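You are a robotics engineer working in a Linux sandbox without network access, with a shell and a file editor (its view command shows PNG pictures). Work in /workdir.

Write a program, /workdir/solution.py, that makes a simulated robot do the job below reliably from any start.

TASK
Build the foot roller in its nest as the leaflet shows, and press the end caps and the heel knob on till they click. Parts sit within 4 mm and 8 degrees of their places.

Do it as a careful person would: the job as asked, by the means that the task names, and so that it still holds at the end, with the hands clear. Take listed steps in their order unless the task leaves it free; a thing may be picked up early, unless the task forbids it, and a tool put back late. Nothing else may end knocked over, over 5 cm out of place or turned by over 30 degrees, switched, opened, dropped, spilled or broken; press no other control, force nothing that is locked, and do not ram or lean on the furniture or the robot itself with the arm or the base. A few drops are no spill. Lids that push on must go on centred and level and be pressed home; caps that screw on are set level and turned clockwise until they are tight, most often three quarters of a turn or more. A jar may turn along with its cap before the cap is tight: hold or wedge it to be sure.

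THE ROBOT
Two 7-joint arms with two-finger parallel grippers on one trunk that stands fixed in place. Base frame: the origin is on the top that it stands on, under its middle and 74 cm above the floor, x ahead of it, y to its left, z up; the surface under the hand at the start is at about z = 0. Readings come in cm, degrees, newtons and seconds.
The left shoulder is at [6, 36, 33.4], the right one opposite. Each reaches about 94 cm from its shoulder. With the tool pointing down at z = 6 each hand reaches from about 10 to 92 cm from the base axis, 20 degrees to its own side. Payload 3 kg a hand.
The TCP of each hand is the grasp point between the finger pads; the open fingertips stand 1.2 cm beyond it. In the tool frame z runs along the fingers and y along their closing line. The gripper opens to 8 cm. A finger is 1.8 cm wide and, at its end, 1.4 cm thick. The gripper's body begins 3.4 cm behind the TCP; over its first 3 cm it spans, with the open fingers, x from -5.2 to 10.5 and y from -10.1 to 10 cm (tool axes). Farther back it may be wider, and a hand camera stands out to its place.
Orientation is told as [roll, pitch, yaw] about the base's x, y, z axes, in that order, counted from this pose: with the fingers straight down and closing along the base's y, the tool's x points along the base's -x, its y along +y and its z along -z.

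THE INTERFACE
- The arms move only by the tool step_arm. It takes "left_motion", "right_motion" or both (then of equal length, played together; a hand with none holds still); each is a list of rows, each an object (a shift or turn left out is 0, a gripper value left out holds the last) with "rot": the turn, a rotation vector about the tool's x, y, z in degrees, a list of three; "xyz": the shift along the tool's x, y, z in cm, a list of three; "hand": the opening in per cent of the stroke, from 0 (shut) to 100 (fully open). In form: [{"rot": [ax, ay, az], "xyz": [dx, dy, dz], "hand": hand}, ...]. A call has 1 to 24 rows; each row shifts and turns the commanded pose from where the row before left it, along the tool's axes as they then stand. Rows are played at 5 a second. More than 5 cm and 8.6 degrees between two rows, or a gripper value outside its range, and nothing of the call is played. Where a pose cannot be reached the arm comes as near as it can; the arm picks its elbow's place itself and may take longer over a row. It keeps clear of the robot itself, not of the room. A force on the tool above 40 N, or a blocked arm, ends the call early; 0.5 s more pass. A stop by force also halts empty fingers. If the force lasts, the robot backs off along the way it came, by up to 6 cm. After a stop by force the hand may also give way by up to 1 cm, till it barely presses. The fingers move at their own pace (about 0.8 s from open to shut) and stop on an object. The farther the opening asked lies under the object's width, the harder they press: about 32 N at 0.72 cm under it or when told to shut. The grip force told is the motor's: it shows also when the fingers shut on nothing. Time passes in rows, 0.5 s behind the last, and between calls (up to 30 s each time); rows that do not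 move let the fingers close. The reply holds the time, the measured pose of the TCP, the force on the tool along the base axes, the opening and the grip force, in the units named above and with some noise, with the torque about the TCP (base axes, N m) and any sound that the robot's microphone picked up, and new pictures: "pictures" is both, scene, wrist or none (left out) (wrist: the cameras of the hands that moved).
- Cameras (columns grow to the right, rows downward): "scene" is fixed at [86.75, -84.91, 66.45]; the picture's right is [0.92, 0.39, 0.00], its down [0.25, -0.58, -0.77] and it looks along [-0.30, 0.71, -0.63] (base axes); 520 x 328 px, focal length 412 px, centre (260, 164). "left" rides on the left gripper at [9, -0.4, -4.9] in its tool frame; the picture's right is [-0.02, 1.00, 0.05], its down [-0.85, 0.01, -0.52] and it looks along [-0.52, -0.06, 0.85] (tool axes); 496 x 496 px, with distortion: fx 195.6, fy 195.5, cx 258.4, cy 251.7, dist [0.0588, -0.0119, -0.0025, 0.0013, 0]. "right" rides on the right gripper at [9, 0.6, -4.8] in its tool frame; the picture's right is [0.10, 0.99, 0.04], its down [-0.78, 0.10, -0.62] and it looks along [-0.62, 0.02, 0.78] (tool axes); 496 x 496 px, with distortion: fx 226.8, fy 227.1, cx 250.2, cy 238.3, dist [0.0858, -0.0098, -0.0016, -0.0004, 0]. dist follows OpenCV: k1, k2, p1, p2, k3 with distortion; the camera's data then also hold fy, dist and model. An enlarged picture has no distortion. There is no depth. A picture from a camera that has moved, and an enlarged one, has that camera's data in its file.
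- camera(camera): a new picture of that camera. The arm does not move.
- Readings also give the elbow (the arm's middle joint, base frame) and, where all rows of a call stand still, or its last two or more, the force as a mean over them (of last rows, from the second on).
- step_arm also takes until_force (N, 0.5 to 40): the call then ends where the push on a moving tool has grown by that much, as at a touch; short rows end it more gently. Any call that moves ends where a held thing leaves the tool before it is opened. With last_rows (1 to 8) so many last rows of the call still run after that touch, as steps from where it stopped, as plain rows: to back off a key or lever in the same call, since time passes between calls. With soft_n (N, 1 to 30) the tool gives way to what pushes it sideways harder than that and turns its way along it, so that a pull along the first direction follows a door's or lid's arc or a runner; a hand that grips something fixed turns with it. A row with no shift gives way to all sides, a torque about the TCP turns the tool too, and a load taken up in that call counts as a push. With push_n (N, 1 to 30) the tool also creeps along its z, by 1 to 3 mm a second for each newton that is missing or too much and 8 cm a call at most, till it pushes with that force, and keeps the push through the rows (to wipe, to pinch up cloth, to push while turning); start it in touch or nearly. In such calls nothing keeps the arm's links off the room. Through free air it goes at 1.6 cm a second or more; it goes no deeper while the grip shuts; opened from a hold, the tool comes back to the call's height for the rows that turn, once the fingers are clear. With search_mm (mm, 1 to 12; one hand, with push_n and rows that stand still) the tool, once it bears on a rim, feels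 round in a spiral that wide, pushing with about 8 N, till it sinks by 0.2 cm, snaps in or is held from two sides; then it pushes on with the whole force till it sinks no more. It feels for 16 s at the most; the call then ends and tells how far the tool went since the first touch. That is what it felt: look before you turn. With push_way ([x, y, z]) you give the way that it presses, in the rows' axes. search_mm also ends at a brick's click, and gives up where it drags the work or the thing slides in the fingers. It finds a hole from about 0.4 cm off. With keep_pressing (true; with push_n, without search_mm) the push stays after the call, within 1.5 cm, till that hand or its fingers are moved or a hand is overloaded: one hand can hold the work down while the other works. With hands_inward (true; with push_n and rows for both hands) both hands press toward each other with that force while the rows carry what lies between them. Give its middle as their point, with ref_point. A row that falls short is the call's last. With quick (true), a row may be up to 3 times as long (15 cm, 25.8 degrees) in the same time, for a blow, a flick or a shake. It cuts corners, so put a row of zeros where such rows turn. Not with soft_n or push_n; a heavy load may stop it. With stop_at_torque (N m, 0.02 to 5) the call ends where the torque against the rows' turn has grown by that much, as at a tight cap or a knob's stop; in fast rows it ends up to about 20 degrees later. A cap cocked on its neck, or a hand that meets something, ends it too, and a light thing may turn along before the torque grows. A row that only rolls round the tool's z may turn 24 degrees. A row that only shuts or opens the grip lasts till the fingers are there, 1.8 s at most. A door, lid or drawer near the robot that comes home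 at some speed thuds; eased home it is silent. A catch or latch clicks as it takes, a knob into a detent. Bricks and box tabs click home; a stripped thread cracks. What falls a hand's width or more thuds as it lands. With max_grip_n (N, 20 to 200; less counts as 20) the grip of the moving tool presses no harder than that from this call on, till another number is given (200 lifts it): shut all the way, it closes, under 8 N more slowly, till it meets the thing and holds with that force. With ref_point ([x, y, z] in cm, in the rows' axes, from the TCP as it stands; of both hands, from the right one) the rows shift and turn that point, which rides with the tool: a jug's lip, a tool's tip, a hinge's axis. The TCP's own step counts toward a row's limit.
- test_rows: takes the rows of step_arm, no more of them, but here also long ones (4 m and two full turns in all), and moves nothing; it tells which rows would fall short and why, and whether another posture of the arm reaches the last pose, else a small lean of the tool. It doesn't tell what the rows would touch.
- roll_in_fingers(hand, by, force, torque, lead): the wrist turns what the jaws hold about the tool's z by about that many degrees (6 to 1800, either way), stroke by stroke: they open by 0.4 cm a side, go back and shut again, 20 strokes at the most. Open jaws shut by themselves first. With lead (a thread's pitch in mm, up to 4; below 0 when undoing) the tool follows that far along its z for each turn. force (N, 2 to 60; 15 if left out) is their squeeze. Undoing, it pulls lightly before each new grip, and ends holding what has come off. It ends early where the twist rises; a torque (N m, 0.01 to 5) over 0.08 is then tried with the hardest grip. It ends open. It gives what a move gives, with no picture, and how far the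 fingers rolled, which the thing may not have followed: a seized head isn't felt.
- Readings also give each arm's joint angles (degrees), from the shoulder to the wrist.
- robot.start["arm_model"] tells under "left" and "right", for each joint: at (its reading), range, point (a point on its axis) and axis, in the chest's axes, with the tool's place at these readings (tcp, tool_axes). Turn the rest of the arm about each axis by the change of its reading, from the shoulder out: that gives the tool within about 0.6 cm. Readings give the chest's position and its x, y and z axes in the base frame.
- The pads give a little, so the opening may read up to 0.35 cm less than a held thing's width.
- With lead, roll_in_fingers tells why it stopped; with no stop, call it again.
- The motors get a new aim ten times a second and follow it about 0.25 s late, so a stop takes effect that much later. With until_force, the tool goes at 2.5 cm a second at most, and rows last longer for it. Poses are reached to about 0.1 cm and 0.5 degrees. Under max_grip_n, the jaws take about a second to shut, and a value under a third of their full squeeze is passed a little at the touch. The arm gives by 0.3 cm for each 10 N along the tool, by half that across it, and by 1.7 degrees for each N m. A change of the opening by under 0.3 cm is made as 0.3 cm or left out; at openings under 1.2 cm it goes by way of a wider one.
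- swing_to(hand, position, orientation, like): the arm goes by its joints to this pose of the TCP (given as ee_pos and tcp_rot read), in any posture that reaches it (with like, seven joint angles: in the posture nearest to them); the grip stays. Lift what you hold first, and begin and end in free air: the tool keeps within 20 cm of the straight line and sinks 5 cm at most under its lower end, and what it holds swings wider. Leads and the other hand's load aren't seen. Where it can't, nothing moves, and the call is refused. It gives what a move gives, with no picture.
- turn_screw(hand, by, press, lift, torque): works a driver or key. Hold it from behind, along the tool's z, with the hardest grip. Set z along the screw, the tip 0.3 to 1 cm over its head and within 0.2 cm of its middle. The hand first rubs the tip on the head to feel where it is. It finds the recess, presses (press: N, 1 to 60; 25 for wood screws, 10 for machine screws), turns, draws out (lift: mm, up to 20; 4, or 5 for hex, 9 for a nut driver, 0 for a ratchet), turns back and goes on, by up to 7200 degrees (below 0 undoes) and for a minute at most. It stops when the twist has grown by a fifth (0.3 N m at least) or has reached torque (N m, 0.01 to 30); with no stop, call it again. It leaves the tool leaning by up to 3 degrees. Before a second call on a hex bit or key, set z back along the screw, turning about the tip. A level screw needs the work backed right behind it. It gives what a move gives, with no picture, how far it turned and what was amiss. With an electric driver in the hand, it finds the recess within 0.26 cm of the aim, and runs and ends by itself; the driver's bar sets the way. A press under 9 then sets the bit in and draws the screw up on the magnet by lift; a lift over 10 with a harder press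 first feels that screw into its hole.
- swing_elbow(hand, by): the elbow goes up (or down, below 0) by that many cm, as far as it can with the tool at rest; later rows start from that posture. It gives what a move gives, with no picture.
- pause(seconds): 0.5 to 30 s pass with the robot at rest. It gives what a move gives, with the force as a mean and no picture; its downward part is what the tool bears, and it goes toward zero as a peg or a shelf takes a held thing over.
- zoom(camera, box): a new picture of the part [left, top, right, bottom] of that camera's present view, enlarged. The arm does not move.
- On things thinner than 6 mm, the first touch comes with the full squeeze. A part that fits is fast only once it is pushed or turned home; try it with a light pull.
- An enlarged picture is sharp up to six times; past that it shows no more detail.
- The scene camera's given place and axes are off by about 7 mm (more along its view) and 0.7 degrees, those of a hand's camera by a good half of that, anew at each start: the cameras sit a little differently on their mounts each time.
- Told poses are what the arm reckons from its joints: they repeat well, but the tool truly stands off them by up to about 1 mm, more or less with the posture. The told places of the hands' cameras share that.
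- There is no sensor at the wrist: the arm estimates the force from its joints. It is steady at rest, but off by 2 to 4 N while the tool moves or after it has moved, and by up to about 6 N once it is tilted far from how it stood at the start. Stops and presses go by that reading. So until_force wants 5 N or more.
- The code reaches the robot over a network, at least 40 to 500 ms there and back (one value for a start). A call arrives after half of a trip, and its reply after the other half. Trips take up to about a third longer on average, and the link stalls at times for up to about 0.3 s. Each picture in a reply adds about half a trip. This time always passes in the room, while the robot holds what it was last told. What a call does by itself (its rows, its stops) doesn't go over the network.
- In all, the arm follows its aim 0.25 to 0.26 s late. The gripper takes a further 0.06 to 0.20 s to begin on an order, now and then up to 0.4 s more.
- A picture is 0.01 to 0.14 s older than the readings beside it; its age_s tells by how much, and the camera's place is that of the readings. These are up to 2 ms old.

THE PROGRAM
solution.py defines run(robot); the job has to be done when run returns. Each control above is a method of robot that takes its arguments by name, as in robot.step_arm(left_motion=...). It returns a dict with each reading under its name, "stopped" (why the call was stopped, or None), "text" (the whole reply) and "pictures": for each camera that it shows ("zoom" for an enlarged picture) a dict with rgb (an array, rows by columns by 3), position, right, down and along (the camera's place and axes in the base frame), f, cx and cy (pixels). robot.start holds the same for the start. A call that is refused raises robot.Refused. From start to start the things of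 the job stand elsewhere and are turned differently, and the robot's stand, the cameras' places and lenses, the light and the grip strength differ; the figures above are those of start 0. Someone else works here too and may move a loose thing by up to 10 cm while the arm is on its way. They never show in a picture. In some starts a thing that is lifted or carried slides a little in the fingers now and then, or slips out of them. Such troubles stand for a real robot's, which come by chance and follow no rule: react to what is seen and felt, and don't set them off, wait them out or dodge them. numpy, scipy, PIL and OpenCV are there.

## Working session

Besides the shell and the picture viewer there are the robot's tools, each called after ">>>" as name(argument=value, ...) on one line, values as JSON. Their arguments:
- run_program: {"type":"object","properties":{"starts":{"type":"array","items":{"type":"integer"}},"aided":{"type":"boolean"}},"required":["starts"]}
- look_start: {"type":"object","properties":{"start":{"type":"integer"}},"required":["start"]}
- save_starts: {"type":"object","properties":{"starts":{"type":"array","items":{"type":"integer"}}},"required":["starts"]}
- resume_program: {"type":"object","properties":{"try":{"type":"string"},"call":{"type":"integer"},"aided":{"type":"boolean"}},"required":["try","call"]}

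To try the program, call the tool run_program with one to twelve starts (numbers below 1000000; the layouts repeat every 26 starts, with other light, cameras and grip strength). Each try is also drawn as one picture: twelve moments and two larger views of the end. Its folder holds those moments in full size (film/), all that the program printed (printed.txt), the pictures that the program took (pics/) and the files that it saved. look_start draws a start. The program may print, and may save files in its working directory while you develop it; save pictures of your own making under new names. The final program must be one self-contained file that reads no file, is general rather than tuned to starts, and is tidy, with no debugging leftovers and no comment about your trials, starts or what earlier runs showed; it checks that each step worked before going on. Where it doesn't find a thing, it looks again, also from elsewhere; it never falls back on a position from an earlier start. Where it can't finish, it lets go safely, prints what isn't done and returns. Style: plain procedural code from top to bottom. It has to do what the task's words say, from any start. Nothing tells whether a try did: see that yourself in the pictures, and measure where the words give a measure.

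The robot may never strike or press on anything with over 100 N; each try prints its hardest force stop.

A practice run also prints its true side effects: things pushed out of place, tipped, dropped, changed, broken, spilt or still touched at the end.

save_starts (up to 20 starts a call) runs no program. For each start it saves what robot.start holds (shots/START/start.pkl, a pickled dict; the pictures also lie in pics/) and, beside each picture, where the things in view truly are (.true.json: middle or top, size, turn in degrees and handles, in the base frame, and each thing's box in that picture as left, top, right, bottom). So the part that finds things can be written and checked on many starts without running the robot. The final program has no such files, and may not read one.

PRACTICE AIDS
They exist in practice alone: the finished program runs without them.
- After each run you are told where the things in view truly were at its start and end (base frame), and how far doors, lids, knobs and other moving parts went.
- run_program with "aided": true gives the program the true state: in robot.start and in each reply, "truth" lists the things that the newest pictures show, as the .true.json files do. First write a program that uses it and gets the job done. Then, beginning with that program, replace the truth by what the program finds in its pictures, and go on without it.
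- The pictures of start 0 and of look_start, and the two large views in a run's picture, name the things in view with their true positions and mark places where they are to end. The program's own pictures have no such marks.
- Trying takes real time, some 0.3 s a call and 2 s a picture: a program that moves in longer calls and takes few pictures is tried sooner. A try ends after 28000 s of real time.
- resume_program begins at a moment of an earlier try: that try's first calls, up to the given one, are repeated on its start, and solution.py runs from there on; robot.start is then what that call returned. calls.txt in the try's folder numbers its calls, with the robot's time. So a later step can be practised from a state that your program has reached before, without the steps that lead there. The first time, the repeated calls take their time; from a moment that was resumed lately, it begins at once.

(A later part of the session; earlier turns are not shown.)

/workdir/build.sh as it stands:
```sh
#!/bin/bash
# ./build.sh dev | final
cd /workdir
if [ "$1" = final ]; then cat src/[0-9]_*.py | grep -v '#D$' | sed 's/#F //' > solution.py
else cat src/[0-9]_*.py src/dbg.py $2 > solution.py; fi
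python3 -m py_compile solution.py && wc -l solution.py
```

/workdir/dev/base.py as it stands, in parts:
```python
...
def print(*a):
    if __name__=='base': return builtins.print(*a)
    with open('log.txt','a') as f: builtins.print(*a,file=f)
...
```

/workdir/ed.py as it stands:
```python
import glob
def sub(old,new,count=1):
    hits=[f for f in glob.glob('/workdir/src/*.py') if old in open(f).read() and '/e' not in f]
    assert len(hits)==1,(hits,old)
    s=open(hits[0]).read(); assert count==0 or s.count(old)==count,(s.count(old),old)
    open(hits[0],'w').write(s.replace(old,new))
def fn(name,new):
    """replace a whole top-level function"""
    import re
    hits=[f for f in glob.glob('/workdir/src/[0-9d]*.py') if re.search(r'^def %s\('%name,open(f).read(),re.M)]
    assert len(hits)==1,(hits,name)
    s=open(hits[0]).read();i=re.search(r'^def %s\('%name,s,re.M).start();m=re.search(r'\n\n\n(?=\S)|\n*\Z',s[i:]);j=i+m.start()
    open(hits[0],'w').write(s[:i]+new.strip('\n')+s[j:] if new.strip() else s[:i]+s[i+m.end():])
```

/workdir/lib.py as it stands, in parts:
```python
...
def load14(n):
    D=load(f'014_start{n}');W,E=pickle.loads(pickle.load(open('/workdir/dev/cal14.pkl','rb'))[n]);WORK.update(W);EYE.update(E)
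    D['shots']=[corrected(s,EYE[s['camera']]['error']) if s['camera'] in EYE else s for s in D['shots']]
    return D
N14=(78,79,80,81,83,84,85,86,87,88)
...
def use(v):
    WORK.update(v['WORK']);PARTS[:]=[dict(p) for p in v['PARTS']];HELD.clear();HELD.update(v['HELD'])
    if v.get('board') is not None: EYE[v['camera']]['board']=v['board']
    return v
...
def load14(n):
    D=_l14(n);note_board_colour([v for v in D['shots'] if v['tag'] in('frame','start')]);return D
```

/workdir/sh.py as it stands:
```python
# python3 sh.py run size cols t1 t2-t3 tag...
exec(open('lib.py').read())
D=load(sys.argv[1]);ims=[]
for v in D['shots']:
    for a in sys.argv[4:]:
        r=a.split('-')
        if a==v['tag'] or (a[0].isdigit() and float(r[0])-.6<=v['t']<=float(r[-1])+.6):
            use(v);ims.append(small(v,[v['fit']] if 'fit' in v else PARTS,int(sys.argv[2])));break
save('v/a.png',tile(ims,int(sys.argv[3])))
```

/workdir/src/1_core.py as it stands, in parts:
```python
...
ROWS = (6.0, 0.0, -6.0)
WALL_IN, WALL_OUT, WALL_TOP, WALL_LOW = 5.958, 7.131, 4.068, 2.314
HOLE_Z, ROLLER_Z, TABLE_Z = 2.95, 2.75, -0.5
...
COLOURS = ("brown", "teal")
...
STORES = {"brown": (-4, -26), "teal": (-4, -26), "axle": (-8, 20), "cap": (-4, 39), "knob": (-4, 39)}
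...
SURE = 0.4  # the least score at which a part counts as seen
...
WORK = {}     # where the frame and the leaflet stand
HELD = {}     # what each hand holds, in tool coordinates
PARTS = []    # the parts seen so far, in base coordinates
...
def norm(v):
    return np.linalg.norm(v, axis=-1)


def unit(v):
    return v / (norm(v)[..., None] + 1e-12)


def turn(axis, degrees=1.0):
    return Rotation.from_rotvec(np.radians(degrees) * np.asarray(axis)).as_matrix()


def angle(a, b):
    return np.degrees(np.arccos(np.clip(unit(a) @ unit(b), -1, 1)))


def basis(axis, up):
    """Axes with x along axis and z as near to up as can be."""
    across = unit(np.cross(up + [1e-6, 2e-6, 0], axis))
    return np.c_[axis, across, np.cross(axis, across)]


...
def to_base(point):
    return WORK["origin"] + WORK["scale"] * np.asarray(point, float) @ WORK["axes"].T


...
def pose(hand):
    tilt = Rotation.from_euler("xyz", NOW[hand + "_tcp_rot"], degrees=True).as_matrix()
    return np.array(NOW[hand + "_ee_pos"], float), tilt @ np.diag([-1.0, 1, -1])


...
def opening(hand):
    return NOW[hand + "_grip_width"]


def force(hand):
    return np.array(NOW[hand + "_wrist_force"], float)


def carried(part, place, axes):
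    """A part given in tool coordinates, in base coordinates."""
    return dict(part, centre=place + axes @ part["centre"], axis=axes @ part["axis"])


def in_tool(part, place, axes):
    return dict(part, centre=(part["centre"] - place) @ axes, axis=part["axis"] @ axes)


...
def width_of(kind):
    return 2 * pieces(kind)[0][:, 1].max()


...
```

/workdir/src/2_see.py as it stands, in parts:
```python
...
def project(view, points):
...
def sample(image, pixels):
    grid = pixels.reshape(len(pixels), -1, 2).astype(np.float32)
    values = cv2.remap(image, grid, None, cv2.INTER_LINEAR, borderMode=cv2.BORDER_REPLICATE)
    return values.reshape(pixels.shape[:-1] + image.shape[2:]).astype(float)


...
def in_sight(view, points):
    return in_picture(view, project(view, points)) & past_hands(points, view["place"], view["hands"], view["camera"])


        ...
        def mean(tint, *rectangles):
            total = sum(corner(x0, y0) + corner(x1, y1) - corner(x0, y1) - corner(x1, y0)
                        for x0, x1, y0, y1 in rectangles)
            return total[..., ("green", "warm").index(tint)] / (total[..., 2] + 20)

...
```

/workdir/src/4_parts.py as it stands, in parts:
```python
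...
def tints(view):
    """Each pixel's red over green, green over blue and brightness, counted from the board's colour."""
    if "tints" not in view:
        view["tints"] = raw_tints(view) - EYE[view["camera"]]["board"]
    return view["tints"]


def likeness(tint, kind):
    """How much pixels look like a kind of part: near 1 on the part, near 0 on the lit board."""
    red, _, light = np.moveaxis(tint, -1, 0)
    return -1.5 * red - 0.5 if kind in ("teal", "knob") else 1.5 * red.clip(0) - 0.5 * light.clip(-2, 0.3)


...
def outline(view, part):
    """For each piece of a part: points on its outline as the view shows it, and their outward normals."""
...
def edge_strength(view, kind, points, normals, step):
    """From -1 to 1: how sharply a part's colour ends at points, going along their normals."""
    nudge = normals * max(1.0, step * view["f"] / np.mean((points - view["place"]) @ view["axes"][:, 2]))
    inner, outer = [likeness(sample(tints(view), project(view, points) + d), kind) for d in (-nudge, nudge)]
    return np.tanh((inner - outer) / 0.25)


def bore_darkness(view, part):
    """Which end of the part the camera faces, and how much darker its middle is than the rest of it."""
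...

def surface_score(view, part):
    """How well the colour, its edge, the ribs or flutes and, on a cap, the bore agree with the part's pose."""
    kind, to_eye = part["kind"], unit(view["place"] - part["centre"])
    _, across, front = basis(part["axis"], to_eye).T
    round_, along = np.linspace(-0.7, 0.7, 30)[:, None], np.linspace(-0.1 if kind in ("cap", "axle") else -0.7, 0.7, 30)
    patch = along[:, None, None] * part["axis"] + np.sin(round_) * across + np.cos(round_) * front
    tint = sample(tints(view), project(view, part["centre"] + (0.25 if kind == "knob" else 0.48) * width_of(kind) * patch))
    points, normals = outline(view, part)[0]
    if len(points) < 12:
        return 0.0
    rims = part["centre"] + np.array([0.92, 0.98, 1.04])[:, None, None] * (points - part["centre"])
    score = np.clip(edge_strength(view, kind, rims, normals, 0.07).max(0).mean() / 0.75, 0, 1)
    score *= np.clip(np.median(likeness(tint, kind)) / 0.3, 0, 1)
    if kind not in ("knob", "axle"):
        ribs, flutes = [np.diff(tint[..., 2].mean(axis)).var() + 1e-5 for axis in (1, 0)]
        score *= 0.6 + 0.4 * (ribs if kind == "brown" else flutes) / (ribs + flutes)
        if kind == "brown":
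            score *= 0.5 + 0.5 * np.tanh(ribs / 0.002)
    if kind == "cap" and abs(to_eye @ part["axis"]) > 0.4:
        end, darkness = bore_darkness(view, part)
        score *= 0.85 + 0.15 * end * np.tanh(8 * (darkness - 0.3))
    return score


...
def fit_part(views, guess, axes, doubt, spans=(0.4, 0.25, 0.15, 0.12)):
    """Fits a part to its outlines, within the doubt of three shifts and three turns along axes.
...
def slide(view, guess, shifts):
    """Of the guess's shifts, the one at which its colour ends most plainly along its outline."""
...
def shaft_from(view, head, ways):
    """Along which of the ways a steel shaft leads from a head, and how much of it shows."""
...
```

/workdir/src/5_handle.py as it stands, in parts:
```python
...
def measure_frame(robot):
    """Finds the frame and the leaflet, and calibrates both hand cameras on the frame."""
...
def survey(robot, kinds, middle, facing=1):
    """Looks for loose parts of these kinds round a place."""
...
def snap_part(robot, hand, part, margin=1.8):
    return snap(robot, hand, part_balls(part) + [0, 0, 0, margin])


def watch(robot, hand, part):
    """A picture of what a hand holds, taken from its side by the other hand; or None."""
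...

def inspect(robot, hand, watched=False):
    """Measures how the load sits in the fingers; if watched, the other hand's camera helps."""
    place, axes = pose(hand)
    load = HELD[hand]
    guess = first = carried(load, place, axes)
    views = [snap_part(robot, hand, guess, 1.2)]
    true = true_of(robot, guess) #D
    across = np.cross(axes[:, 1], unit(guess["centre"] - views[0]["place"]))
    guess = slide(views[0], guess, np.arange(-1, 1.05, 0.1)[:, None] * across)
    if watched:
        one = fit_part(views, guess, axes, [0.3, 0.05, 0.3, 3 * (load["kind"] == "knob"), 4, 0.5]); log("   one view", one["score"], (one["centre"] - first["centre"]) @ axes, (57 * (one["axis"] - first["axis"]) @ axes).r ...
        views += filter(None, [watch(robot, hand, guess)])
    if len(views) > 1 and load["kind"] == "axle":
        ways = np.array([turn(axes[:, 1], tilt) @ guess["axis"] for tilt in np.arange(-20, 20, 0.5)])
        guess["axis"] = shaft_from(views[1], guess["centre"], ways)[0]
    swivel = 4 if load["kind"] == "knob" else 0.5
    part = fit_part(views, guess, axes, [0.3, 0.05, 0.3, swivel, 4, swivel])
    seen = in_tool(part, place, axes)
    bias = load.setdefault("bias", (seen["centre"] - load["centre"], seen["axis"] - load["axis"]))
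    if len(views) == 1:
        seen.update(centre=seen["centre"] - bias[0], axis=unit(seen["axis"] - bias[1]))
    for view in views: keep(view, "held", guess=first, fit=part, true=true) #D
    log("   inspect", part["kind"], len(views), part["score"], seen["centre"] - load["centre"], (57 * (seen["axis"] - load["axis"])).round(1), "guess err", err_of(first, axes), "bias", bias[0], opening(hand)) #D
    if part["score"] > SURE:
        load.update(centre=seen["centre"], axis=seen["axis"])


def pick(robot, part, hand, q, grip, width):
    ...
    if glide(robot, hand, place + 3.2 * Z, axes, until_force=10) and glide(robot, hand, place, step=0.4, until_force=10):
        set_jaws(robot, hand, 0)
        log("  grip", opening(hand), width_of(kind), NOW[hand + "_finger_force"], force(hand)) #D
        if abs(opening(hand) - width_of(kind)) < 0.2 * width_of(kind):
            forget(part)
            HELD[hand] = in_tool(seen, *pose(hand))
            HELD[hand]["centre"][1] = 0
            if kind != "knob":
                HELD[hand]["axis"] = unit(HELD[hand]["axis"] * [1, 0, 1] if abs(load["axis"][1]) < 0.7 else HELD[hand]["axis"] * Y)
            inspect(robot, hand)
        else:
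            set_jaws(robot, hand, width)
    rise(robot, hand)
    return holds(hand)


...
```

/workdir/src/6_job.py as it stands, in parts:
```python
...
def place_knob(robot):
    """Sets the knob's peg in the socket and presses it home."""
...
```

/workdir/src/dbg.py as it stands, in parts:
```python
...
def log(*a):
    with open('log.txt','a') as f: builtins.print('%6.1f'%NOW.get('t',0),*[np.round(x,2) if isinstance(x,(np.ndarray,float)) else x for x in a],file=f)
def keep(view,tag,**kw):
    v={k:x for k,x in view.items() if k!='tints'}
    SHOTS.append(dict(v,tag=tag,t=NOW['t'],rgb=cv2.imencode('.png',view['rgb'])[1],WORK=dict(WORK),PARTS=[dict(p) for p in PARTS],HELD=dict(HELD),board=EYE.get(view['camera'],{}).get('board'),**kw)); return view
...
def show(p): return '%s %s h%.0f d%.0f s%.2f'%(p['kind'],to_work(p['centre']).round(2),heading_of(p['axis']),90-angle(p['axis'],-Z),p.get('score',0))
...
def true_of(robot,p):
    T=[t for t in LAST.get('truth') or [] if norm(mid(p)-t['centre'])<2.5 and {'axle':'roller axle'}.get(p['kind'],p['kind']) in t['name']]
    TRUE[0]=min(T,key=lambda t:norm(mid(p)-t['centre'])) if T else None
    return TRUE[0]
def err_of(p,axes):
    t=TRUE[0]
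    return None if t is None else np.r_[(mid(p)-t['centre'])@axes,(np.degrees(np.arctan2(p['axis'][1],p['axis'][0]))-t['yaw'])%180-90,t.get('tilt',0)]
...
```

View /workdir/v/a.png

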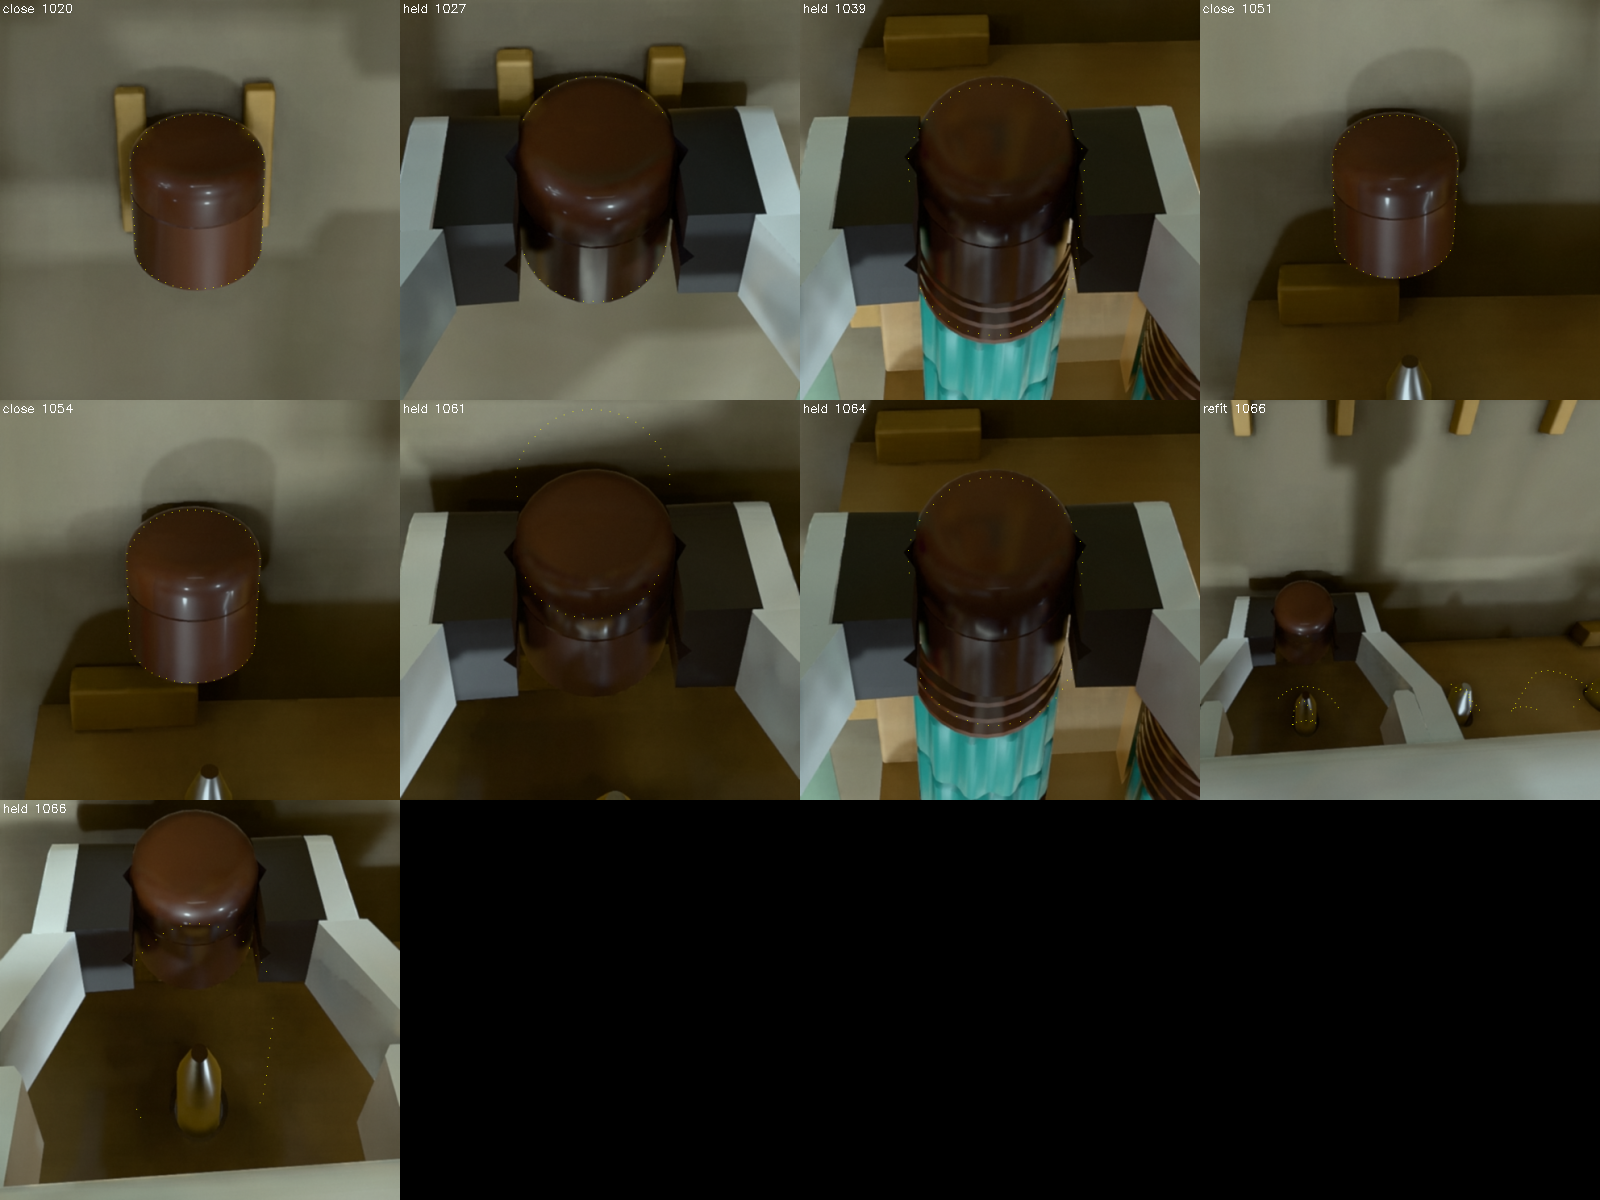

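```bash
cd /workdir
python3 - <<'E'
from ed import *
fn('inspect','''
def inspect(robot, hand, watched=False):
    """Measures how the load sits in the fingers; if watched, the other hand's camera helps."""
    place, axes = pose(hand)
    load = HELD[hand]
    guess = first = carried(load, place, axes)
    views = [snap_part(robot, hand, guess, 1.2)]
    true = true_of(robot, guess) #D
    across = np.cross(axes[:, 1], unit(guess["centre"] - views[0]["place"]))
    guess = slide(views[0], guess, np.arange(-1, 1.05, 0.1)[:, None] * across)
    if watched:
        one = fit_part(views, guess, axes, [0.3, 0.05, 0.3, 3 * (load["kind"] == "knob"), 4, 0.5]); log("   one view", one["score"], (one["centre"] - first["centre"]) @ axes, (57 * (one["axis"] - first["axis"]) @ axes).round(1)) #D
        views += filter(None, [watch(robot, hand, guess)])
    if len(views) > 1 and load["kind"] == "axle":
        ways = np.array([turn(axes[:, 1], tilt) @ guess["axis"] for tilt in np.arange(-20, 20, 0.5)])
        guess["axis"] = shaft_from(views[1], guess["centre"], ways)[0]
    swivel = 4 if load["kind"] == "knob" else 0.5
    part = fit_part(views, guess, axes, [0.3, 0.05, 0.3, swivel, 4, swivel])
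    seen = in_tool(part, place, axes)
    for view in views: keep(view, "held", guess=first, fit=part, true=true) #D
    log("   inspect", part["kind"], len(views), part["score"], seen["centre"] - load["centre"], (57 * (seen["axis"] - load["axis"])).round(1), "guess err", err_of(first, axes), opening(hand)) #D
    if part["score"] > SURE:
        load["centre"] = seen["centre"]
        if len(views) > 1 or angle(seen["axis"], load["axis"]) > 3:
            load["axis"] = seen["axis"]
''')
sub('''HELD[hand]["axis"] * Y)
            inspect(robot, hand)
''','''HELD[hand]["axis"] * Y)
''')
E
cat > src/e9.py <<'E'
def build(robot):
    if not measure_frame(robot):
        return "the frame was not found"
    survey(robot, ("axle",), STORES["axle"])
    survey(robot, ("knob", "cap"), STORES["cap"])
    for p in PARTS: log("   ", show(p)) #D
    if not place_knob(robot):
        return "the knob"
E
./build.sh dev src/e9.py
```

```text
1514 solution.py
```

>>> run_program(starts=[4,5], aided=true)

```text
start 4: the program ran to its end; ended at 266 s after 155 calls; force stops 0; side effects: none; picture: runs/021_start4/film.png
truly, at the start (base frame, cm): ribbed brown roller middle [60.6, -28.8, 2.2], turned -148.0 degrees; fluted teal roller middle [54.7, -32.5, 2.2], turned -148.0 degrees; fluted teal roller middle [66.4, -25.2, 2.2], turned 35.0 degrees; ribbed brown roller middle [66.8, -39.0, 2.2], turned 32.0 degrees; roller axle middle [36.7, 5.5, 1.7], turned -148.0 degrees; fluted teal roller middle [78.8, -31.5, 2.2], turned -148.0 degrees; ribbed brown roller middle [69.5, -30.3, 2.2], turned 32.0 degrees; ribbed brown roller middle [75.4, -26.6, 2.2], turned 32.0 degrees; fluted teal roller middle [72.3, -21.5, 2.2], turned 32.0 degrees; roller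 axle middle [33.3, 3.4, 1.7], turned -148.0 degrees; ribbed brown roller middle [64.0, -34.4, 2.2], turned 28.0 degrees; fluted teal roller middle [60.4, -41.8, 2.2], turned 28.0 degrees; fluted teal roller middle [57.7, -37.6, 2.2], turned 32.0 degrees; ribbed brown roller middle [72.9, -35.2, 2.2], turned -148.0 degrees; roller axle middle [29.9, 1.3, 1.7], turned -148.0 degrees; axle end cap middle [42.4, 26.6, 1.5], turned 32.0 degrees
truly, at the end (base frame, cm): ribbed brown roller middle [60.6, -28.8, 2.2], turned -148.0 degrees; fluted teal roller middle [54.7, -32.5, 2.2], turned -148.0 degrees; fluted teal roller middle [66.4, -25.2, 2.2], turned 35.0 degrees; ribbed brown roller middle [66.8, -39.0, 2.2], turned 32.0 degrees; roller axle middle [36.7, 5.5, 1.7], turned -148.0 degrees; fluted teal roller middle [78.8, -31.5, 2.2], turned -148.0 degrees; ribbed brown roller middle [69.5, -30.3, 2.2], turned 32.0 degrees; ribbed brown roller middle [75.4, -26.6, 2.2], turned 32.0 degrees; fluted teal roller middle [72.3, -21.5, 2.2], turned 32.0 degrees; roller axle middle [33.3, 3.4, 1.7], turned -148.0 degrees; ribbed brown roller middle [64.0, -34.4, 2.2], turned 28.0 degrees; fluted teal roller middle [60.4, -41.8, 2.2], turned 28.0 degrees; fluted teal roller middle [57.7, -37.6, 2.1], turned 32.0 degrees; ribbed brown roller middle [72.9, -35.2, 2.2], turned -148.0 degrees; roller axle middle [29.9, 1.3, 1.7], turned -148.0 degrees; axle end cap middle [42.4, 26.6, 1.5], turned 32.0 degrees
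The foot roller is built.

start 5: the program ran to its end; ended at 258 s after 162 calls; force stops 0; side effects: none; picture: runs/021_start5/film.png
truly, at the start (base frame, cm): ribbed brown roller middle [62.5, -38.6, 1.7], turned 4.0 degrees; fluted teal roller middle [69.9, -49.2, 1.8], turned -176.0 degrees; fluted teal roller middle [56.6, -44.6, 1.8], turned -176.0 degrees; ribbed brown roller middle [56.2, -39.1, 1.8], turned -176.0 degrees; roller axle middle [51.3, -0.5, 1.3], turned -176.0 degrees; fluted teal roller middle [63.3, -49.7, 1.7], turned 4.0 degrees; ribbed brown roller middle [62.9, -44.1, 1.7], turned 4.0 degrees; ribbed brown roller middle [50.1, -45.1, 1.8], turned -176.0 degrees; fluted teal roller middle [56.8, -48.9, 1.7], turned 6.0 degrees; roller axle middle [47.6, -0.8, 1.3], turned -176.0 degrees; ribbed brown roller middle [69.3, -43.7, 1.7], turned 4.0 degrees; fluted teal roller middle [50.5, -50.6, 1.8], turned 0.0 degrees; fluted teal roller middle [68.9, -38.1, 1.7], turned 4.0 degrees; ribbed brown roller middle [49.6, -39.5, 1.7], turned 4.0 degrees; roller axle middle [43.9, -1.0, 1.3], turned 4.0 degrees; axle end cap middle [65.0, 16.1, 1.1], turned -178.0 degrees
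truly, at the end (base frame, cm): ribbed brown roller middle [62.5, -38.6, 1.7], turned 4.0 degrees; fluted teal roller middle [69.9, -49.2, 1.8], turned -176.0 degrees; fluted teal roller middle [56.6, -44.6, 1.8], turned -176.0 degrees; ribbed brown roller middle [56.2, -39.1, 1.8], turned -176.0 degrees; roller axle middle [51.3, -0.5, 1.3], turned -176.0 degrees; fluted teal roller middle [63.3, -49.7, 1.7], turned 4.0 degrees; ribbed brown roller middle [62.9, -44.1, 1.7], turned 4.0 degrees; ribbed brown roller middle [50.1, -45.1, 1.8], turned -176.0 degrees; fluted teal roller middle [56.8, -48.9, 1.7], turned 6.0 degrees; roller axle middle [47.6, -0.8, 1.3], turned -176.0 degrees; ribbed brown roller middle [69.3, -43.7, 1.7], turned 4.0 degrees; fluted teal roller middle [50.5, -50.6, 1.8], turned 0.0 degrees; fluted teal roller middle [68.9, -38.1, 1.7], turned 4.0 degrees; ribbed brown roller middle [49.6, -39.5, 1.7], turned 4.0 degrees; roller axle middle [43.9, -1.0, 1.3], turned 4.0 degrees; axle end cap middle [65.0, 16.1, 1.1], turned -178.0 degrees
The foot roller is built.
```

```bash
cd /workdir; for s in 4 5; do cut -c1-230 runs/021_start$s/log.txt | grep -v END | sed 's/stopped in row.*/STOP/'; done; rm -f v/a.png; python3 sh.py 021_start4 320 5 close held placed final
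```

```text
  58.0    posture left [-47. -28.   0. 150.   0.  58. -45.] [-21. -31. -25. 149. -15.  60. -33.] [0.19 0.03 0.3 ] 12.05
  94.2 frame 0.96 12 [56.07 -7.57  0.36] 32.09 102.79 [-0.58 -0.01  0.77 -0.38  0.16 -0.08] [ 0.03 -0.12 -0.31 -0.27  0.52  0.15]
 121.5 survey left ('axle',) (-8, 20) [('axle', 3)]
 125.4 survey left ('knob', 'cap') (-4, 39) [('knob', 1), ('cap', 3)]
 125.4     axle [-16.99  12.95   1.23] h91 d0 s0.82
 125.4     axle [-9.29 12.92  1.24] h90 d0 s0.81
 125.4     axle [-13.14  12.94   1.25] h90 d-0 s0.81
 125.4     knob [-9.21 43.39  1.3 ] h-87 d11 s0.70
 125.4     cap [ 0.51 35.32  1.09] h82 d-0 s0.95
 125.4     cap [-7.38 34.81  1.09] h-87 d-0 s0.94
 125.4     cap [ 6.39 35.34  1.08] h-90 d-0 s0.93
 125.4 fetch knob [-9.21 43.39  1.3 ] h-87 d11 s0.70 ('left', [36, 2, 1, 167, -15, 45, -5], [-0.03, 0.56, -0.83], 4.98) [ 2.   15.    1.89] 2.63
 133.0   close left knob [-9.26 43.56  1.32] h-92 d17 s0.76 err None
 140.6   grip 3.51 3.58 36.5 [0.5 4.  0.6]
 152.0    inspect knob 1 0.99 [-0.05 -0.    0.06] [-0.8 -7.   3.2] guess err None 3.51
 158.7    !! STOP
 161.4 fetch knob [ 2.04 15.    2.1 ] h90 d14 s0.76 ('left', [39, 36, -1, 104, -11, 72, -14], [0.0, 0.56, -0.83], 4.98) None 0.02
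 172.1   close left knob [ 2.14 15.31  1.88] h89 d13 s0.92 err None
 179.6   grip 3.59 3.58 37.1 [-0.3  4.3  2.3]
 190.8    inspect knob 1 0.86 [-0.1   0.01  0.13] [-0.9 -0.8  0.8] guess err None 3.59
 192.5    one view 0.89 [ 0.05 -0.03 -0.1 ] [-0.5 -1.2  0.5]
 192.5    watch None
 192.5    inspect knob 1 0.91 [ 0.06 -0.04 -0.11] [-0.5 -1.2  0.4] guess err None 3.59
 192.5    refit 0.64 [0.06 0.2  0.01] -0.22
 194.1    one view 0.94 [ 0.03  0.04 -0.08] [-0.5 -0.2  0.4]
 194.1    watch None
 194.1    inspect knob 1 0.94 [ 0.04  0.04 -0.08] [-0.6 -0.3  0.5] guess err None 3.59
 197.4    !! STOP
 197.4   set in [-0.   -0.06  1.06] [2.03 3.8  1.6 ]
 197.4    one view 0.93 [-0.09  0.01  0.02] [ 0.5 -0.5 -0.4]
 197.4    watch None
 197.4    inspect knob 1 0.93 [-0.09  0.01  0.02] [ 0.5 -0.6 -0.5] guess err None 3.59
 198.8    press 4 [1.   0.07]
 199.7    press 4 [2.2  0.11]
 200.6    press 4 [2.5  0.11]
 201.5    press 6 [0.6  0.36]
 202.4    press 8 [0.   0.58]
 203.3    press 10 [-0.3   0.78]
 204.2    press 12 [1.   0.92]
 205.1    press 14 [4.6  0.94]
 206.0    press 16 [7.8  0.95]
 206.9    !! None snap
 206.9    press 18 [11.3   1.05]
 208.6    one view 0.61 [0.02 0.02 0.01] [-0.4  0.   0.4]
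 208.6    watch None
 208.6    inspect knob 1 0.61 [0.01 0.02 0.01] [-0.4  0.   0.3] guess err None 3.59
 211.8   placed knob [-11.86   0.01   4.85] h-94 d90 s0.92 err None seen knob [-11.83  -0.02   4.86] h94 d90 s0.74
 266.4 cpu 18.82
 106.5 frame 0.88 12 [ 61.65 -19.69   0.11] 4.3 95.36 [-0.71 -0.22 -0.07  0.14  0.13 -0.16] [-0.35  0.13 -0.46 -0.08  0.09  0.03]
 134.3 survey left ('axle',) (-8, 20) [('axle', 3)]
 137.9 survey left ('knob', 'cap') (-4, 39) [('knob', 1), ('cap', 3)]
 137.9     axle [-17.06  28.79   1.24] h-90 d0 s0.91
 137.9     axle [-13.12  12.97   1.25] h90 d-0 s0.84
 137.9     axle [-9.26 12.92  1.25] h90 d-0 s0.82
 137.9     knob [-15.24  45.73   1.28] h85 d17 s0.96
 137.9     cap [-5.27 35.42  1.09] h89 d-0 s0.92
 137.9     cap [-1.46 35.02  1.09] h96 d-0 s0.89
 137.9     cap [ 6.44 37.18  1.09] h88 d-0 s0.87
 137.9 fetch knob [-15.24  45.73   1.28] h85 d17 s0.96 ('left', [34, 21, -2, 137, -44, 57, -22], [0.06, 0.69, -0.72], 4.72) None 0.02
 142.8   close left knob [-15.43  45.86   1.25] h84 d16 s0.94 err None
 150.1   grip 3.32 3.32 36.7 [ 0.1  0.1 -1.3]
 160.1    inspect knob 1 0.92 [-0.16  0.02  0.1 ] [ 0.7  0.1 -0.4] guess err None 3.32
 161.7    one view 0.86 [-0.07  0.    0.05] [ 1.9 -1.4 -1.1]
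 161.7    watch [   0.   28.    1.  101.   20.   80. -152.]
 173.8    inspect knob 2 0.83 [-0.21 -0.    0.12] [-1.1 -1.6  0.6] guess err None 3.32
 173.8    refit 0.96 [-0.11 -0.03  0.02] -0.03
 175.5    one view 0.93 [ 0.09  0.01 -0.03] [ 0.9  0.8 -0.5]
 175.5    watch [   0.   28.    1.  102.   20.   80. -152.]
 179.0    inspect knob 2 0.88 [-0.02  0.    0.03] [ 0.5  0.4 -0.2] guess err None 3.32
 182.5   set in [0.07 0.01 0.29] [ 0.24  1.89 -0.2 ]
 182.5    one view 0.71 [ 0.02  0.01 -0.01] [ 0.   0.4 -0. ]
 182.5    watch [   0.   29.    1.  102.   20.   79. -152.]
 184.9    inspect knob 2 0.71 [-0.02 -0.02 -0.04] [-0.4  0.5  0.2] guess err None 3.32
 186.0    press 4 [-0.4   0.11]
 186.9    press 4 [1.6  0.15]
 187.7    press 4 [4.4  0.16]
 188.6    press 6 [4.3  0.16]
 189.4    press 8 [5.4  0.17]
 190.3    press 10 [6.9  0.18]
 191.1    press 12 [8.8  0.19]
 192.0    !! None snap
 192.0    press 14 [10.3   0.33]
 193.7    one view 0.65 [ 0.08  0.   -0.03] [-0.4 -0.8  0.2]
 193.7    watch [   0.   30.    1.  102.   20.   79. -152.]
 196.0    inspect knob 2 0.65 [ 0.01 -0.02 -0.01] [-0.3 -1.   0.2] guess err None 3.32
 199.7   placed knob [-11.69  -0.     4.79] h-133 d89 s0.94 err None seen knob [-11.71   0.18   4.83] h-120 d89 s0.85
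 257.5 cpu 14.83
```

View /workdir/v/a.png

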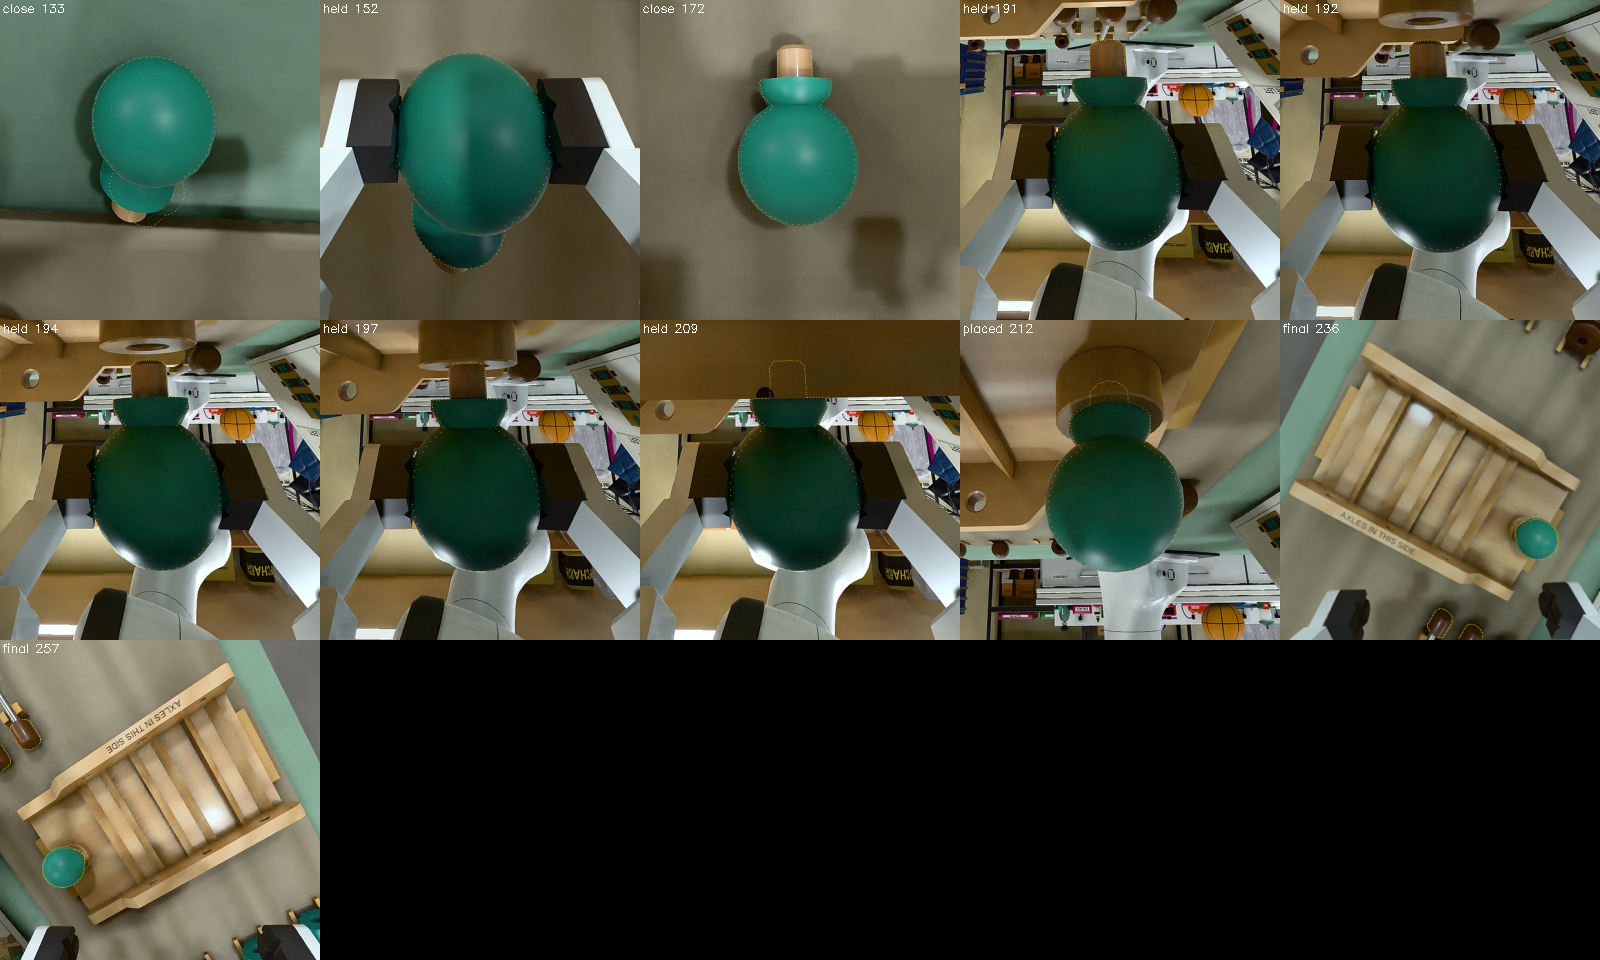

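```bash
cd /workdir
python3 - <<'E'
from ed import *
fn('surface_score','''
def skin_score(view, part):
    """From 0 to 1: how well the colour and the ribs or flutes agree with the part's kind and pose."""
    kind = part["kind"]
    _, across, front = basis(part["axis"], view["place"] - part["centre"]).T
    round_, along = np.linspace(-0.7, 0.7, 30)[:, None], np.linspace(-0.1 if kind in ("cap", "axle") else -0.7, 0.7, 30)
    patch = along[:, None, None] * part["axis"] + np.sin(round_) * across + np.cos(round_) * front
    tint = sample(tints(view), project(view, part["centre"] + (0.25 if kind == "knob" else 0.48) * width_of(kind) * patch))
    score = np.clip(np.median(likeness(tint, kind)) / 0.3, 0, 1)
    if kind not in ("knob", "axle"):
        ribs, flutes = [np.diff(tint[..., 2].mean(axis)).var() + 1e-5 for axis in (1, 0)]
        score *= 0.6 + 0.4 * (ribs if kind == "brown" else flutes) / (ribs + flutes)
        if kind == "brown":
            score *= 0.5 + 0.5 * np.tanh(ribs / 0.002)
    return score


def surface_score(view, part):
    """How well the skin, its edge and, on a cap, the bore agree with the part's pose."""
    points, normals = outline(view, part)[0]
    if len(points) < 12:
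        return 0.0
    rims = part["centre"] + np.array([0.92, 0.98, 1.04])[:, None, None] * (points - part["centre"])
    score = np.clip(edge_strength(view, part["kind"], rims, normals, 0.07).max(0).mean() / 0.75, 0, 1)
    if part["kind"] == "cap" and abs(unit(view["place"] - part["centre"]) @ part["axis"]) > 0.4:
        end, darkness = bore_darkness(view, part)
        score *= 0.85 + 0.15 * end * np.tanh(8 * (darkness - 0.3))
    return score * skin_score(view, part)
''')
E
cat lib.py | head -30
cat > dev/t_slot.py <<'E'
exec(open('lib.py').read())
rows={}
for run in sys.argv[1:]:
    D=load(run)
    for v in D['shots']:
        if v['tag'] not in ('placed','refit','final','row'): continue
        use(v)
        for x in ROWS:
            for slot in range(4):
                c=to_base((x,WALL_IN-(slot+.5)*2.93,ROLLER_Z)); ax=WORK['axes'][:,1]
                _,across,front=basis(ax,v['place']-c).T
                if front[2]<0.8 or angle(v['place']-c,Z)>55: continue
                if not in_sight(v,c+1.7*front+np.array([ax,-ax,across,-across])).all(): continue
                if HELD and norm(np.cross(unit(c+1.7*front-v['place']),v['hands'][v['camera']][0]-v['place']))<2.8: continue
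                t=[p['kind'] for p in PARTS if p['kind'] in COLOURS and norm(p['centre']-c)<1]
                r_, al = np.linspace(-0.7, 0.7, 30)[:, None], np.linspace(-0.7, 0.7, 30)
                patch = al[:, None, None] * ax + np.sin(r_) * across + np.cos(r_) * front
                tint = sample(tints(v), project(v, c + 0.48 * width_of('brown') * patch))
                ribs, flutes = [np.diff(tint[..., 2].mean(axis)).var() + 1e-5 for axis in (1, 0)]
                mr=np.median(abs(np.diff(tint[..., 2].mean(1))))
                rows.setdefault((run,t[0] if t else 'none'),[]).append([*np.median(tint,(0,1)),np.sqrt(ribs),mr,np.sqrt(flutes)]+[skin_score(v,dict(kind=k,centre=c,axis=ax)) for k in COLOURS])
np.set_printoptions(precision=3)
for k,r in sorted(rows.items(),key=lambda k:k[0][::-1]):
    r=np.array(r);print(k,len(r));print('   min',r.min(0));print('   max',r.max(0))
E
python3 dev/t_slot.py 020_start4 021_start5 018_start1
```

```text
import glob,pickle,time,sys
for f in sorted(glob.glob('/workdir/src/[0-9]_*.py')): exec(compile(open(f).read(),f,'exec'))
np.set_printoptions(precision=2,suppress=True,linewidth=200)
def save(f,im): cv2.imwrite(f,np.ascontiguousarray(im[...,::-1]))
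def tile(ims,cols):
    H=max(i.shape[0] for i in ims);W=max(i.shape[1] for i in ims)
    o=np.zeros((H*((len(ims)+cols-1)//cols),W*cols,3),np.uint8)
    for k,i in enumerate(ims): o[k//cols*H:k//cols*H+i.shape[0],k%cols*W:k%cols*W+i.shape[1]]=i if i.ndim==3 else i[...,None]
    return o
def load(run):
    D=pickle.load(open(f'/workdir/runs/{run}/shots.pkl','rb'))
    for s in D['shots']: s['rgb']=cv2.imdecode(s['rgb'],1)
    for k in ('WORK','EYE','ARM'): globals()[k].clear(); globals()[k].update(D[k])
    PARTS.clear()
    return D
def load14(n):
    D=load(f'014_start{n}');W,E=pickle.loads(pickle.load(open('/workdir/dev/cal14.pkl','rb'))[n]);WORK.update(W);EYE.update(E)
    D['shots']=[corrected(s,EYE[s['camera']]['error']) if s['camera'] in EYE else s for s in D['shots']]
    return D
N14=(78,79,80,81,83,84,85,86,87,88)
def draw(v,parts,size=None,crop=None):
    im=v['rgb'].copy();k=1;o=np.zeros(2)
    if crop is not None:
        c=project(v,crop[0]);h=crop[1]*v['f']/((crop[0]-v['place'])@v['axes'][:,2]);k=size/(2*h);o=c-h
        im=cv2.warpAffine(im,np.array([[k,0,-k*o[0]],[0,k,-k*o[1]]]),(size,size),flags=cv2.INTER_CUBIC)
    for p in parts:
        for pts,_ in outline(v,p):
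            for u in (project(v,pts)-o)*k: cv2.circle(im,tuple(np.round(u).astype(int)),0 if crop is None else 1,(255,255,0),-1)
    return im
def show(p): return '%s %s h%.0f d%.0f s%.2f'%(p['kind'],to_work(p['centre']),heading_of(p['axis']),90-angle(p['axis'],-Z),p.get('score',0))
('020_start4', 'brown') 40
   min [ 0.411  0.226 -1.831  0.122  0.08   0.013  0.957  0.   ]
   max [ 0.654  0.87  -1.062  0.446  0.378  0.108  0.999  0.   ]
('020_start4', 'none') 24
   min [ 0.087  0.073 -0.416  0.005  0.002  0.019  0.059  0.   ]
   max [0.27  0.635 0.289 0.082 0.035 0.105 0.855 0.   ]
('021_start5', 'none') 32
   min [ 0.064  0.047 -0.393  0.003  0.001  0.017  0.     0.   ]
   max [0.212 0.741 0.442 0.085 0.027 0.055 0.548 0.   ]
('020_start4', 'teal') 41
   min [-1.873 -0.129 -0.314  0.004  0.002  0.019  0.     0.814]
   max [-1.002 -0.094  0.265  0.041  0.02   0.107  0.218  0.998]
```

```bash
cd /workdir && sed -n 30,50p lib.py; cat dev/t_find.py | head -30; cat dev/t_plan.py
```

```text
def show(p): return '%s %s h%.0f d%.0f s%.2f'%(p['kind'],to_work(p['centre']),heading_of(p['axis']),90-angle(p['axis'],-Z),p.get('score',0))
def terr(p,T):
    c=p['centre']+(p['axis']*7.88*WORK['scale'] if p['kind']=='axle' else 0)
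    t=min(T,key=lambda t:norm(c-t['centre']))
    if norm(c-t['centre'])>1.5: return None
    return np.r_[(c-t['centre'])@WORK['axes'],(np.degrees(np.arctan2(p['axis'][1],p['axis'][0]))-t['yaw'])%180-90]
def log(*a): pass
def keep(v,*a,**k): return v
def use(v):
    WORK.update(v['WORK']);PARTS[:]=[dict(p) for p in v['PARTS']];HELD.clear();HELD.update(v['HELD'])
    if v.get('board') is not None: EYE[v['camera']]['board']=v['board']
    return v
def label(im,t): cv2.putText(im,t,(2,12),0,.4,(255,255,255));return im
def small(v,parts,size=248): return label(cv2.resize(draw(v,parts),(size,size),interpolation=cv2.INTER_AREA),'%s %.0f'%(v['tag'],v.get('t',0)))
def mid(p): return p['centre']+(p['axis']*7.88*WORK['scale'] if p['kind']=='axle' else 0)
_l14=load14
def load14(n):
    D=_l14(n);note_board_colour([v for v in D['shots'] if v['tag'] in('frame','start')]);return D
exec(open('lib.py').read())
from multiprocessing import Pool
ZN={'rollers':(COLOURS,(-4,-26),(17,13)),'axles':(('axle',),(-8,20),(18,11)),'caps':(('knob','cap'),(-5,41),(18,10))}
def one(n):
    D=load14(n);out=str(n);E=[];ims=[]
    for v in D['shots']:
        if v['tag'] not in ZN: continue
        PARTS.clear();find_parts(v,*ZN[v['tag']])
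        good={};s=''
        for p in PARTS:
            e=terr(p,D['truth']);f=('^' if abs(p['axis'][2])>.7 else '')
            if e is None: f+='?' if p['kind'] not in('cap','knob') or v['tag']!='caps' else ''
            else:
                E.append((p['kind'],e))
                if abs(e[:3]).max()>.5 or abs(e[3])>12: f+='!'
            if f: s+=' %s%d'%(p['kind'][0],100*p['score'])+f; ims.append(draw(v,[p],170,(p['centre'],4)))
            else: good.setdefault(p['kind'][0],[]).append(p['score'])
        out+=' |'+''.join(' %d%s%d'%(len(g),k,100*min(g)) for k,g in good.items())+s
    return out,E,ims
R=Pool(2).map(one,N14)
for r in R: print(r[0])
for k in SHAPES:
    e=[e for r in R for kk,e in r[1] if kk==k]
    if e: print(k,np.median(e,0),np.percentile(np.abs(e),90,0))
save('v/a.png',tile([i for r in R for i in r[2]][:32],8))
exec(open('lib.py').read())
from multiprocessing import Pool
import os
ZN={'rollers':(COLOURS,(-4,-26),(18,13)),'axles':(('axle',),(-8,20),(18,13)),'caps':(('knob','cap'),(-4,39),(18,13))}
GO={}
def fetch(robot,kind,goal): GO['g']=goal
def one(n):
    D=load14(n);f='dev/parts%d.pkl'%n
    if os.path.exists(f): PARTS[:]=pickle.load(open(f,'rb'))
    else:
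        for t in ZN: find_parts([v for v in D['shots'] if v['tag']==t][0],*ZN[t])
        pickle.dump(PARTS,open(f,'wb'))
    out='%d yaw %.0f'%(n,-heading_of(X))
    for p in list(PARTS):
        k=p['kind']
        if k in COLOURS: place_roller(None,k,ROWS[len(out)%3],3)
        else: {'axle':place_axle,'cap':place_cap}[k](None,ROWS[len(out)%3]) if k!='knob' else place_knob(None)
        t=time.process_time();plan,stage=plan_move(p,GO['g'],True);t=time.process_time()-t
        if k in COLOURS and plan and not stage and plan[0]=='right' and plan[2][1][2,2]<-.99: continue
        out+=' | %s%s %s'%(k[0],to_work(p['centre'])[:2].round().astype(int) if not plan or k=='knob' else '',plan and plan[0][0]+'%d'%angle(plan[2][1][:,2],-Z)+(' j%d'%plan[1][2] if abs(plan[1][2])>12 else ''))+(' S' if stage else '')+(' %.0fs'%t if t>3 else '')
    return out
for r in Pool(2).map(one,N14): print(r)
```

```bash
cd /workdir && cat > dev/t_like.py <<'E'
exec(open('lib.py').read())
for n in N14:
    D=load14(n);P=pickle.load(open('dev/parts%d.pkl'%n,'rb'));R={}
    for v in D['shots']:
        if v['camera']=='scene' or v['tag'] not in ('rollers','axles','caps','frame'): continue
        for p in (P if v['tag']!='frame' else [dict(kind='brown',centre=to_base((x,y,ROLLER_Z)),axis=WORK['axes'][:,1]) for x in ROWS for y in (-4.3,-1.4,1.4,4.3)]):
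            if not in_sight(v,p['centre']+2*np.r_[np.eye(3),-np.eye(3)]).all() or angle(v['place']-p['centre'],Z)>50: continue
            kind=p['kind']
            _, across, front = basis(p["axis"], v["place"] - p["centre"]).T
            r_, al = np.linspace(-0.7, 0.7, 30)[:, None], np.linspace(-0.7, 0.7, 30)
            patch = al[:, None, None] * p['axis'] + np.sin(r_) * across + np.cos(r_) * front
            tint = sample(tints(v), project(v, p['centre'] + (0.25 if kind=='knob' else 0.48) * width_of(kind) * patch))
            R.setdefault(kind if v['tag']!='frame' else 'none',[]).append([np.median(likeness(tint,kind)),np.median(abs(np.diff(tint[..., 2].mean(1))))])
    print(n,*['%s %.2f-%.2f'%(k,np.min(r,0)[0],np.max(r,0)[0])+(' rib %.3f-%.3f'%(np.min(r,0)[1],np.max(r,0)[1]) if k in('brown','none') else '')+' |' for k,r in sorted(R.items())])
E
python3 dev/t_like.py
```

```text
78 axle 0.54-0.86 | brown 0.70-1.41 rib 0.077-0.160 | cap 0.40-1.02 | knob 1.60-2.34 | none -0.08-0.67 rib 0.001-0.066 | teal 1.25-1.98 |
79 axle 0.78-1.19 | brown 1.11-1.63 rib 0.101-0.199 | cap 0.99-1.22 | knob 1.19-1.61 | none -0.06-0.83 rib 0.001-0.058 | teal 0.95-1.70 |
80 axle 0.82-1.22 | brown 0.71-1.36 rib 0.066-0.147 | cap 0.63-1.07 | knob 1.62-1.65 | none -0.10-0.94 rib 0.001-0.038 | teal 0.95-1.66 |
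81 axle 0.80-1.09 | brown 0.85-1.34 rib 0.083-0.146 | cap 0.49-0.78 | knob 1.27-1.31 | none -0.02-0.64 rib 0.001-0.033 | teal 0.97-1.65 |
83 axle 0.29-0.86 | brown 0.90-1.57 rib 0.054-0.228 | cap 0.07-1.24 | knob 1.02-1.37 | none 0.02-0.81 rib 0.001-0.066 | teal 0.83-1.16 |
84 axle 0.30-0.69 | brown 0.60-1.45 rib 0.051-0.128 | cap 0.05-1.04 | knob 1.42-2.28 | none -0.05-0.91 rib 0.001-0.050 | teal 0.88-1.83 |
85 axle 0.19-1.30 | brown 0.54-1.31 rib 0.043-0.182 | cap 0.08-1.23 | knob 2.21-2.23 | none -0.15-0.62 rib 0.001-0.060 | teal 1.33-2.34 |
86 axle 0.56-1.42 | brown 0.79-1.66 rib 0.074-0.163 | cap 0.36-0.76 | knob 0.74-1.19 | none 0.01-0.95 rib 0.002-0.045 | teal 1.06-1.76 |
87 axle 0.81-1.07 | brown 0.75-1.54 rib 0.058-0.255 | cap 0.70-0.98 | knob 0.97-1.12 | none -0.01-0.96 rib 0.001-0.054 | teal 1.23-1.84 |
88 axle 0.51-0.93 | brown 0.79-1.24 rib 0.093-0.209 | cap 0.56-1.01 | knob 0.99-1.10 | none -0.10-0.48 rib 0.002-0.052 | teal 0.93-1.33 |
```

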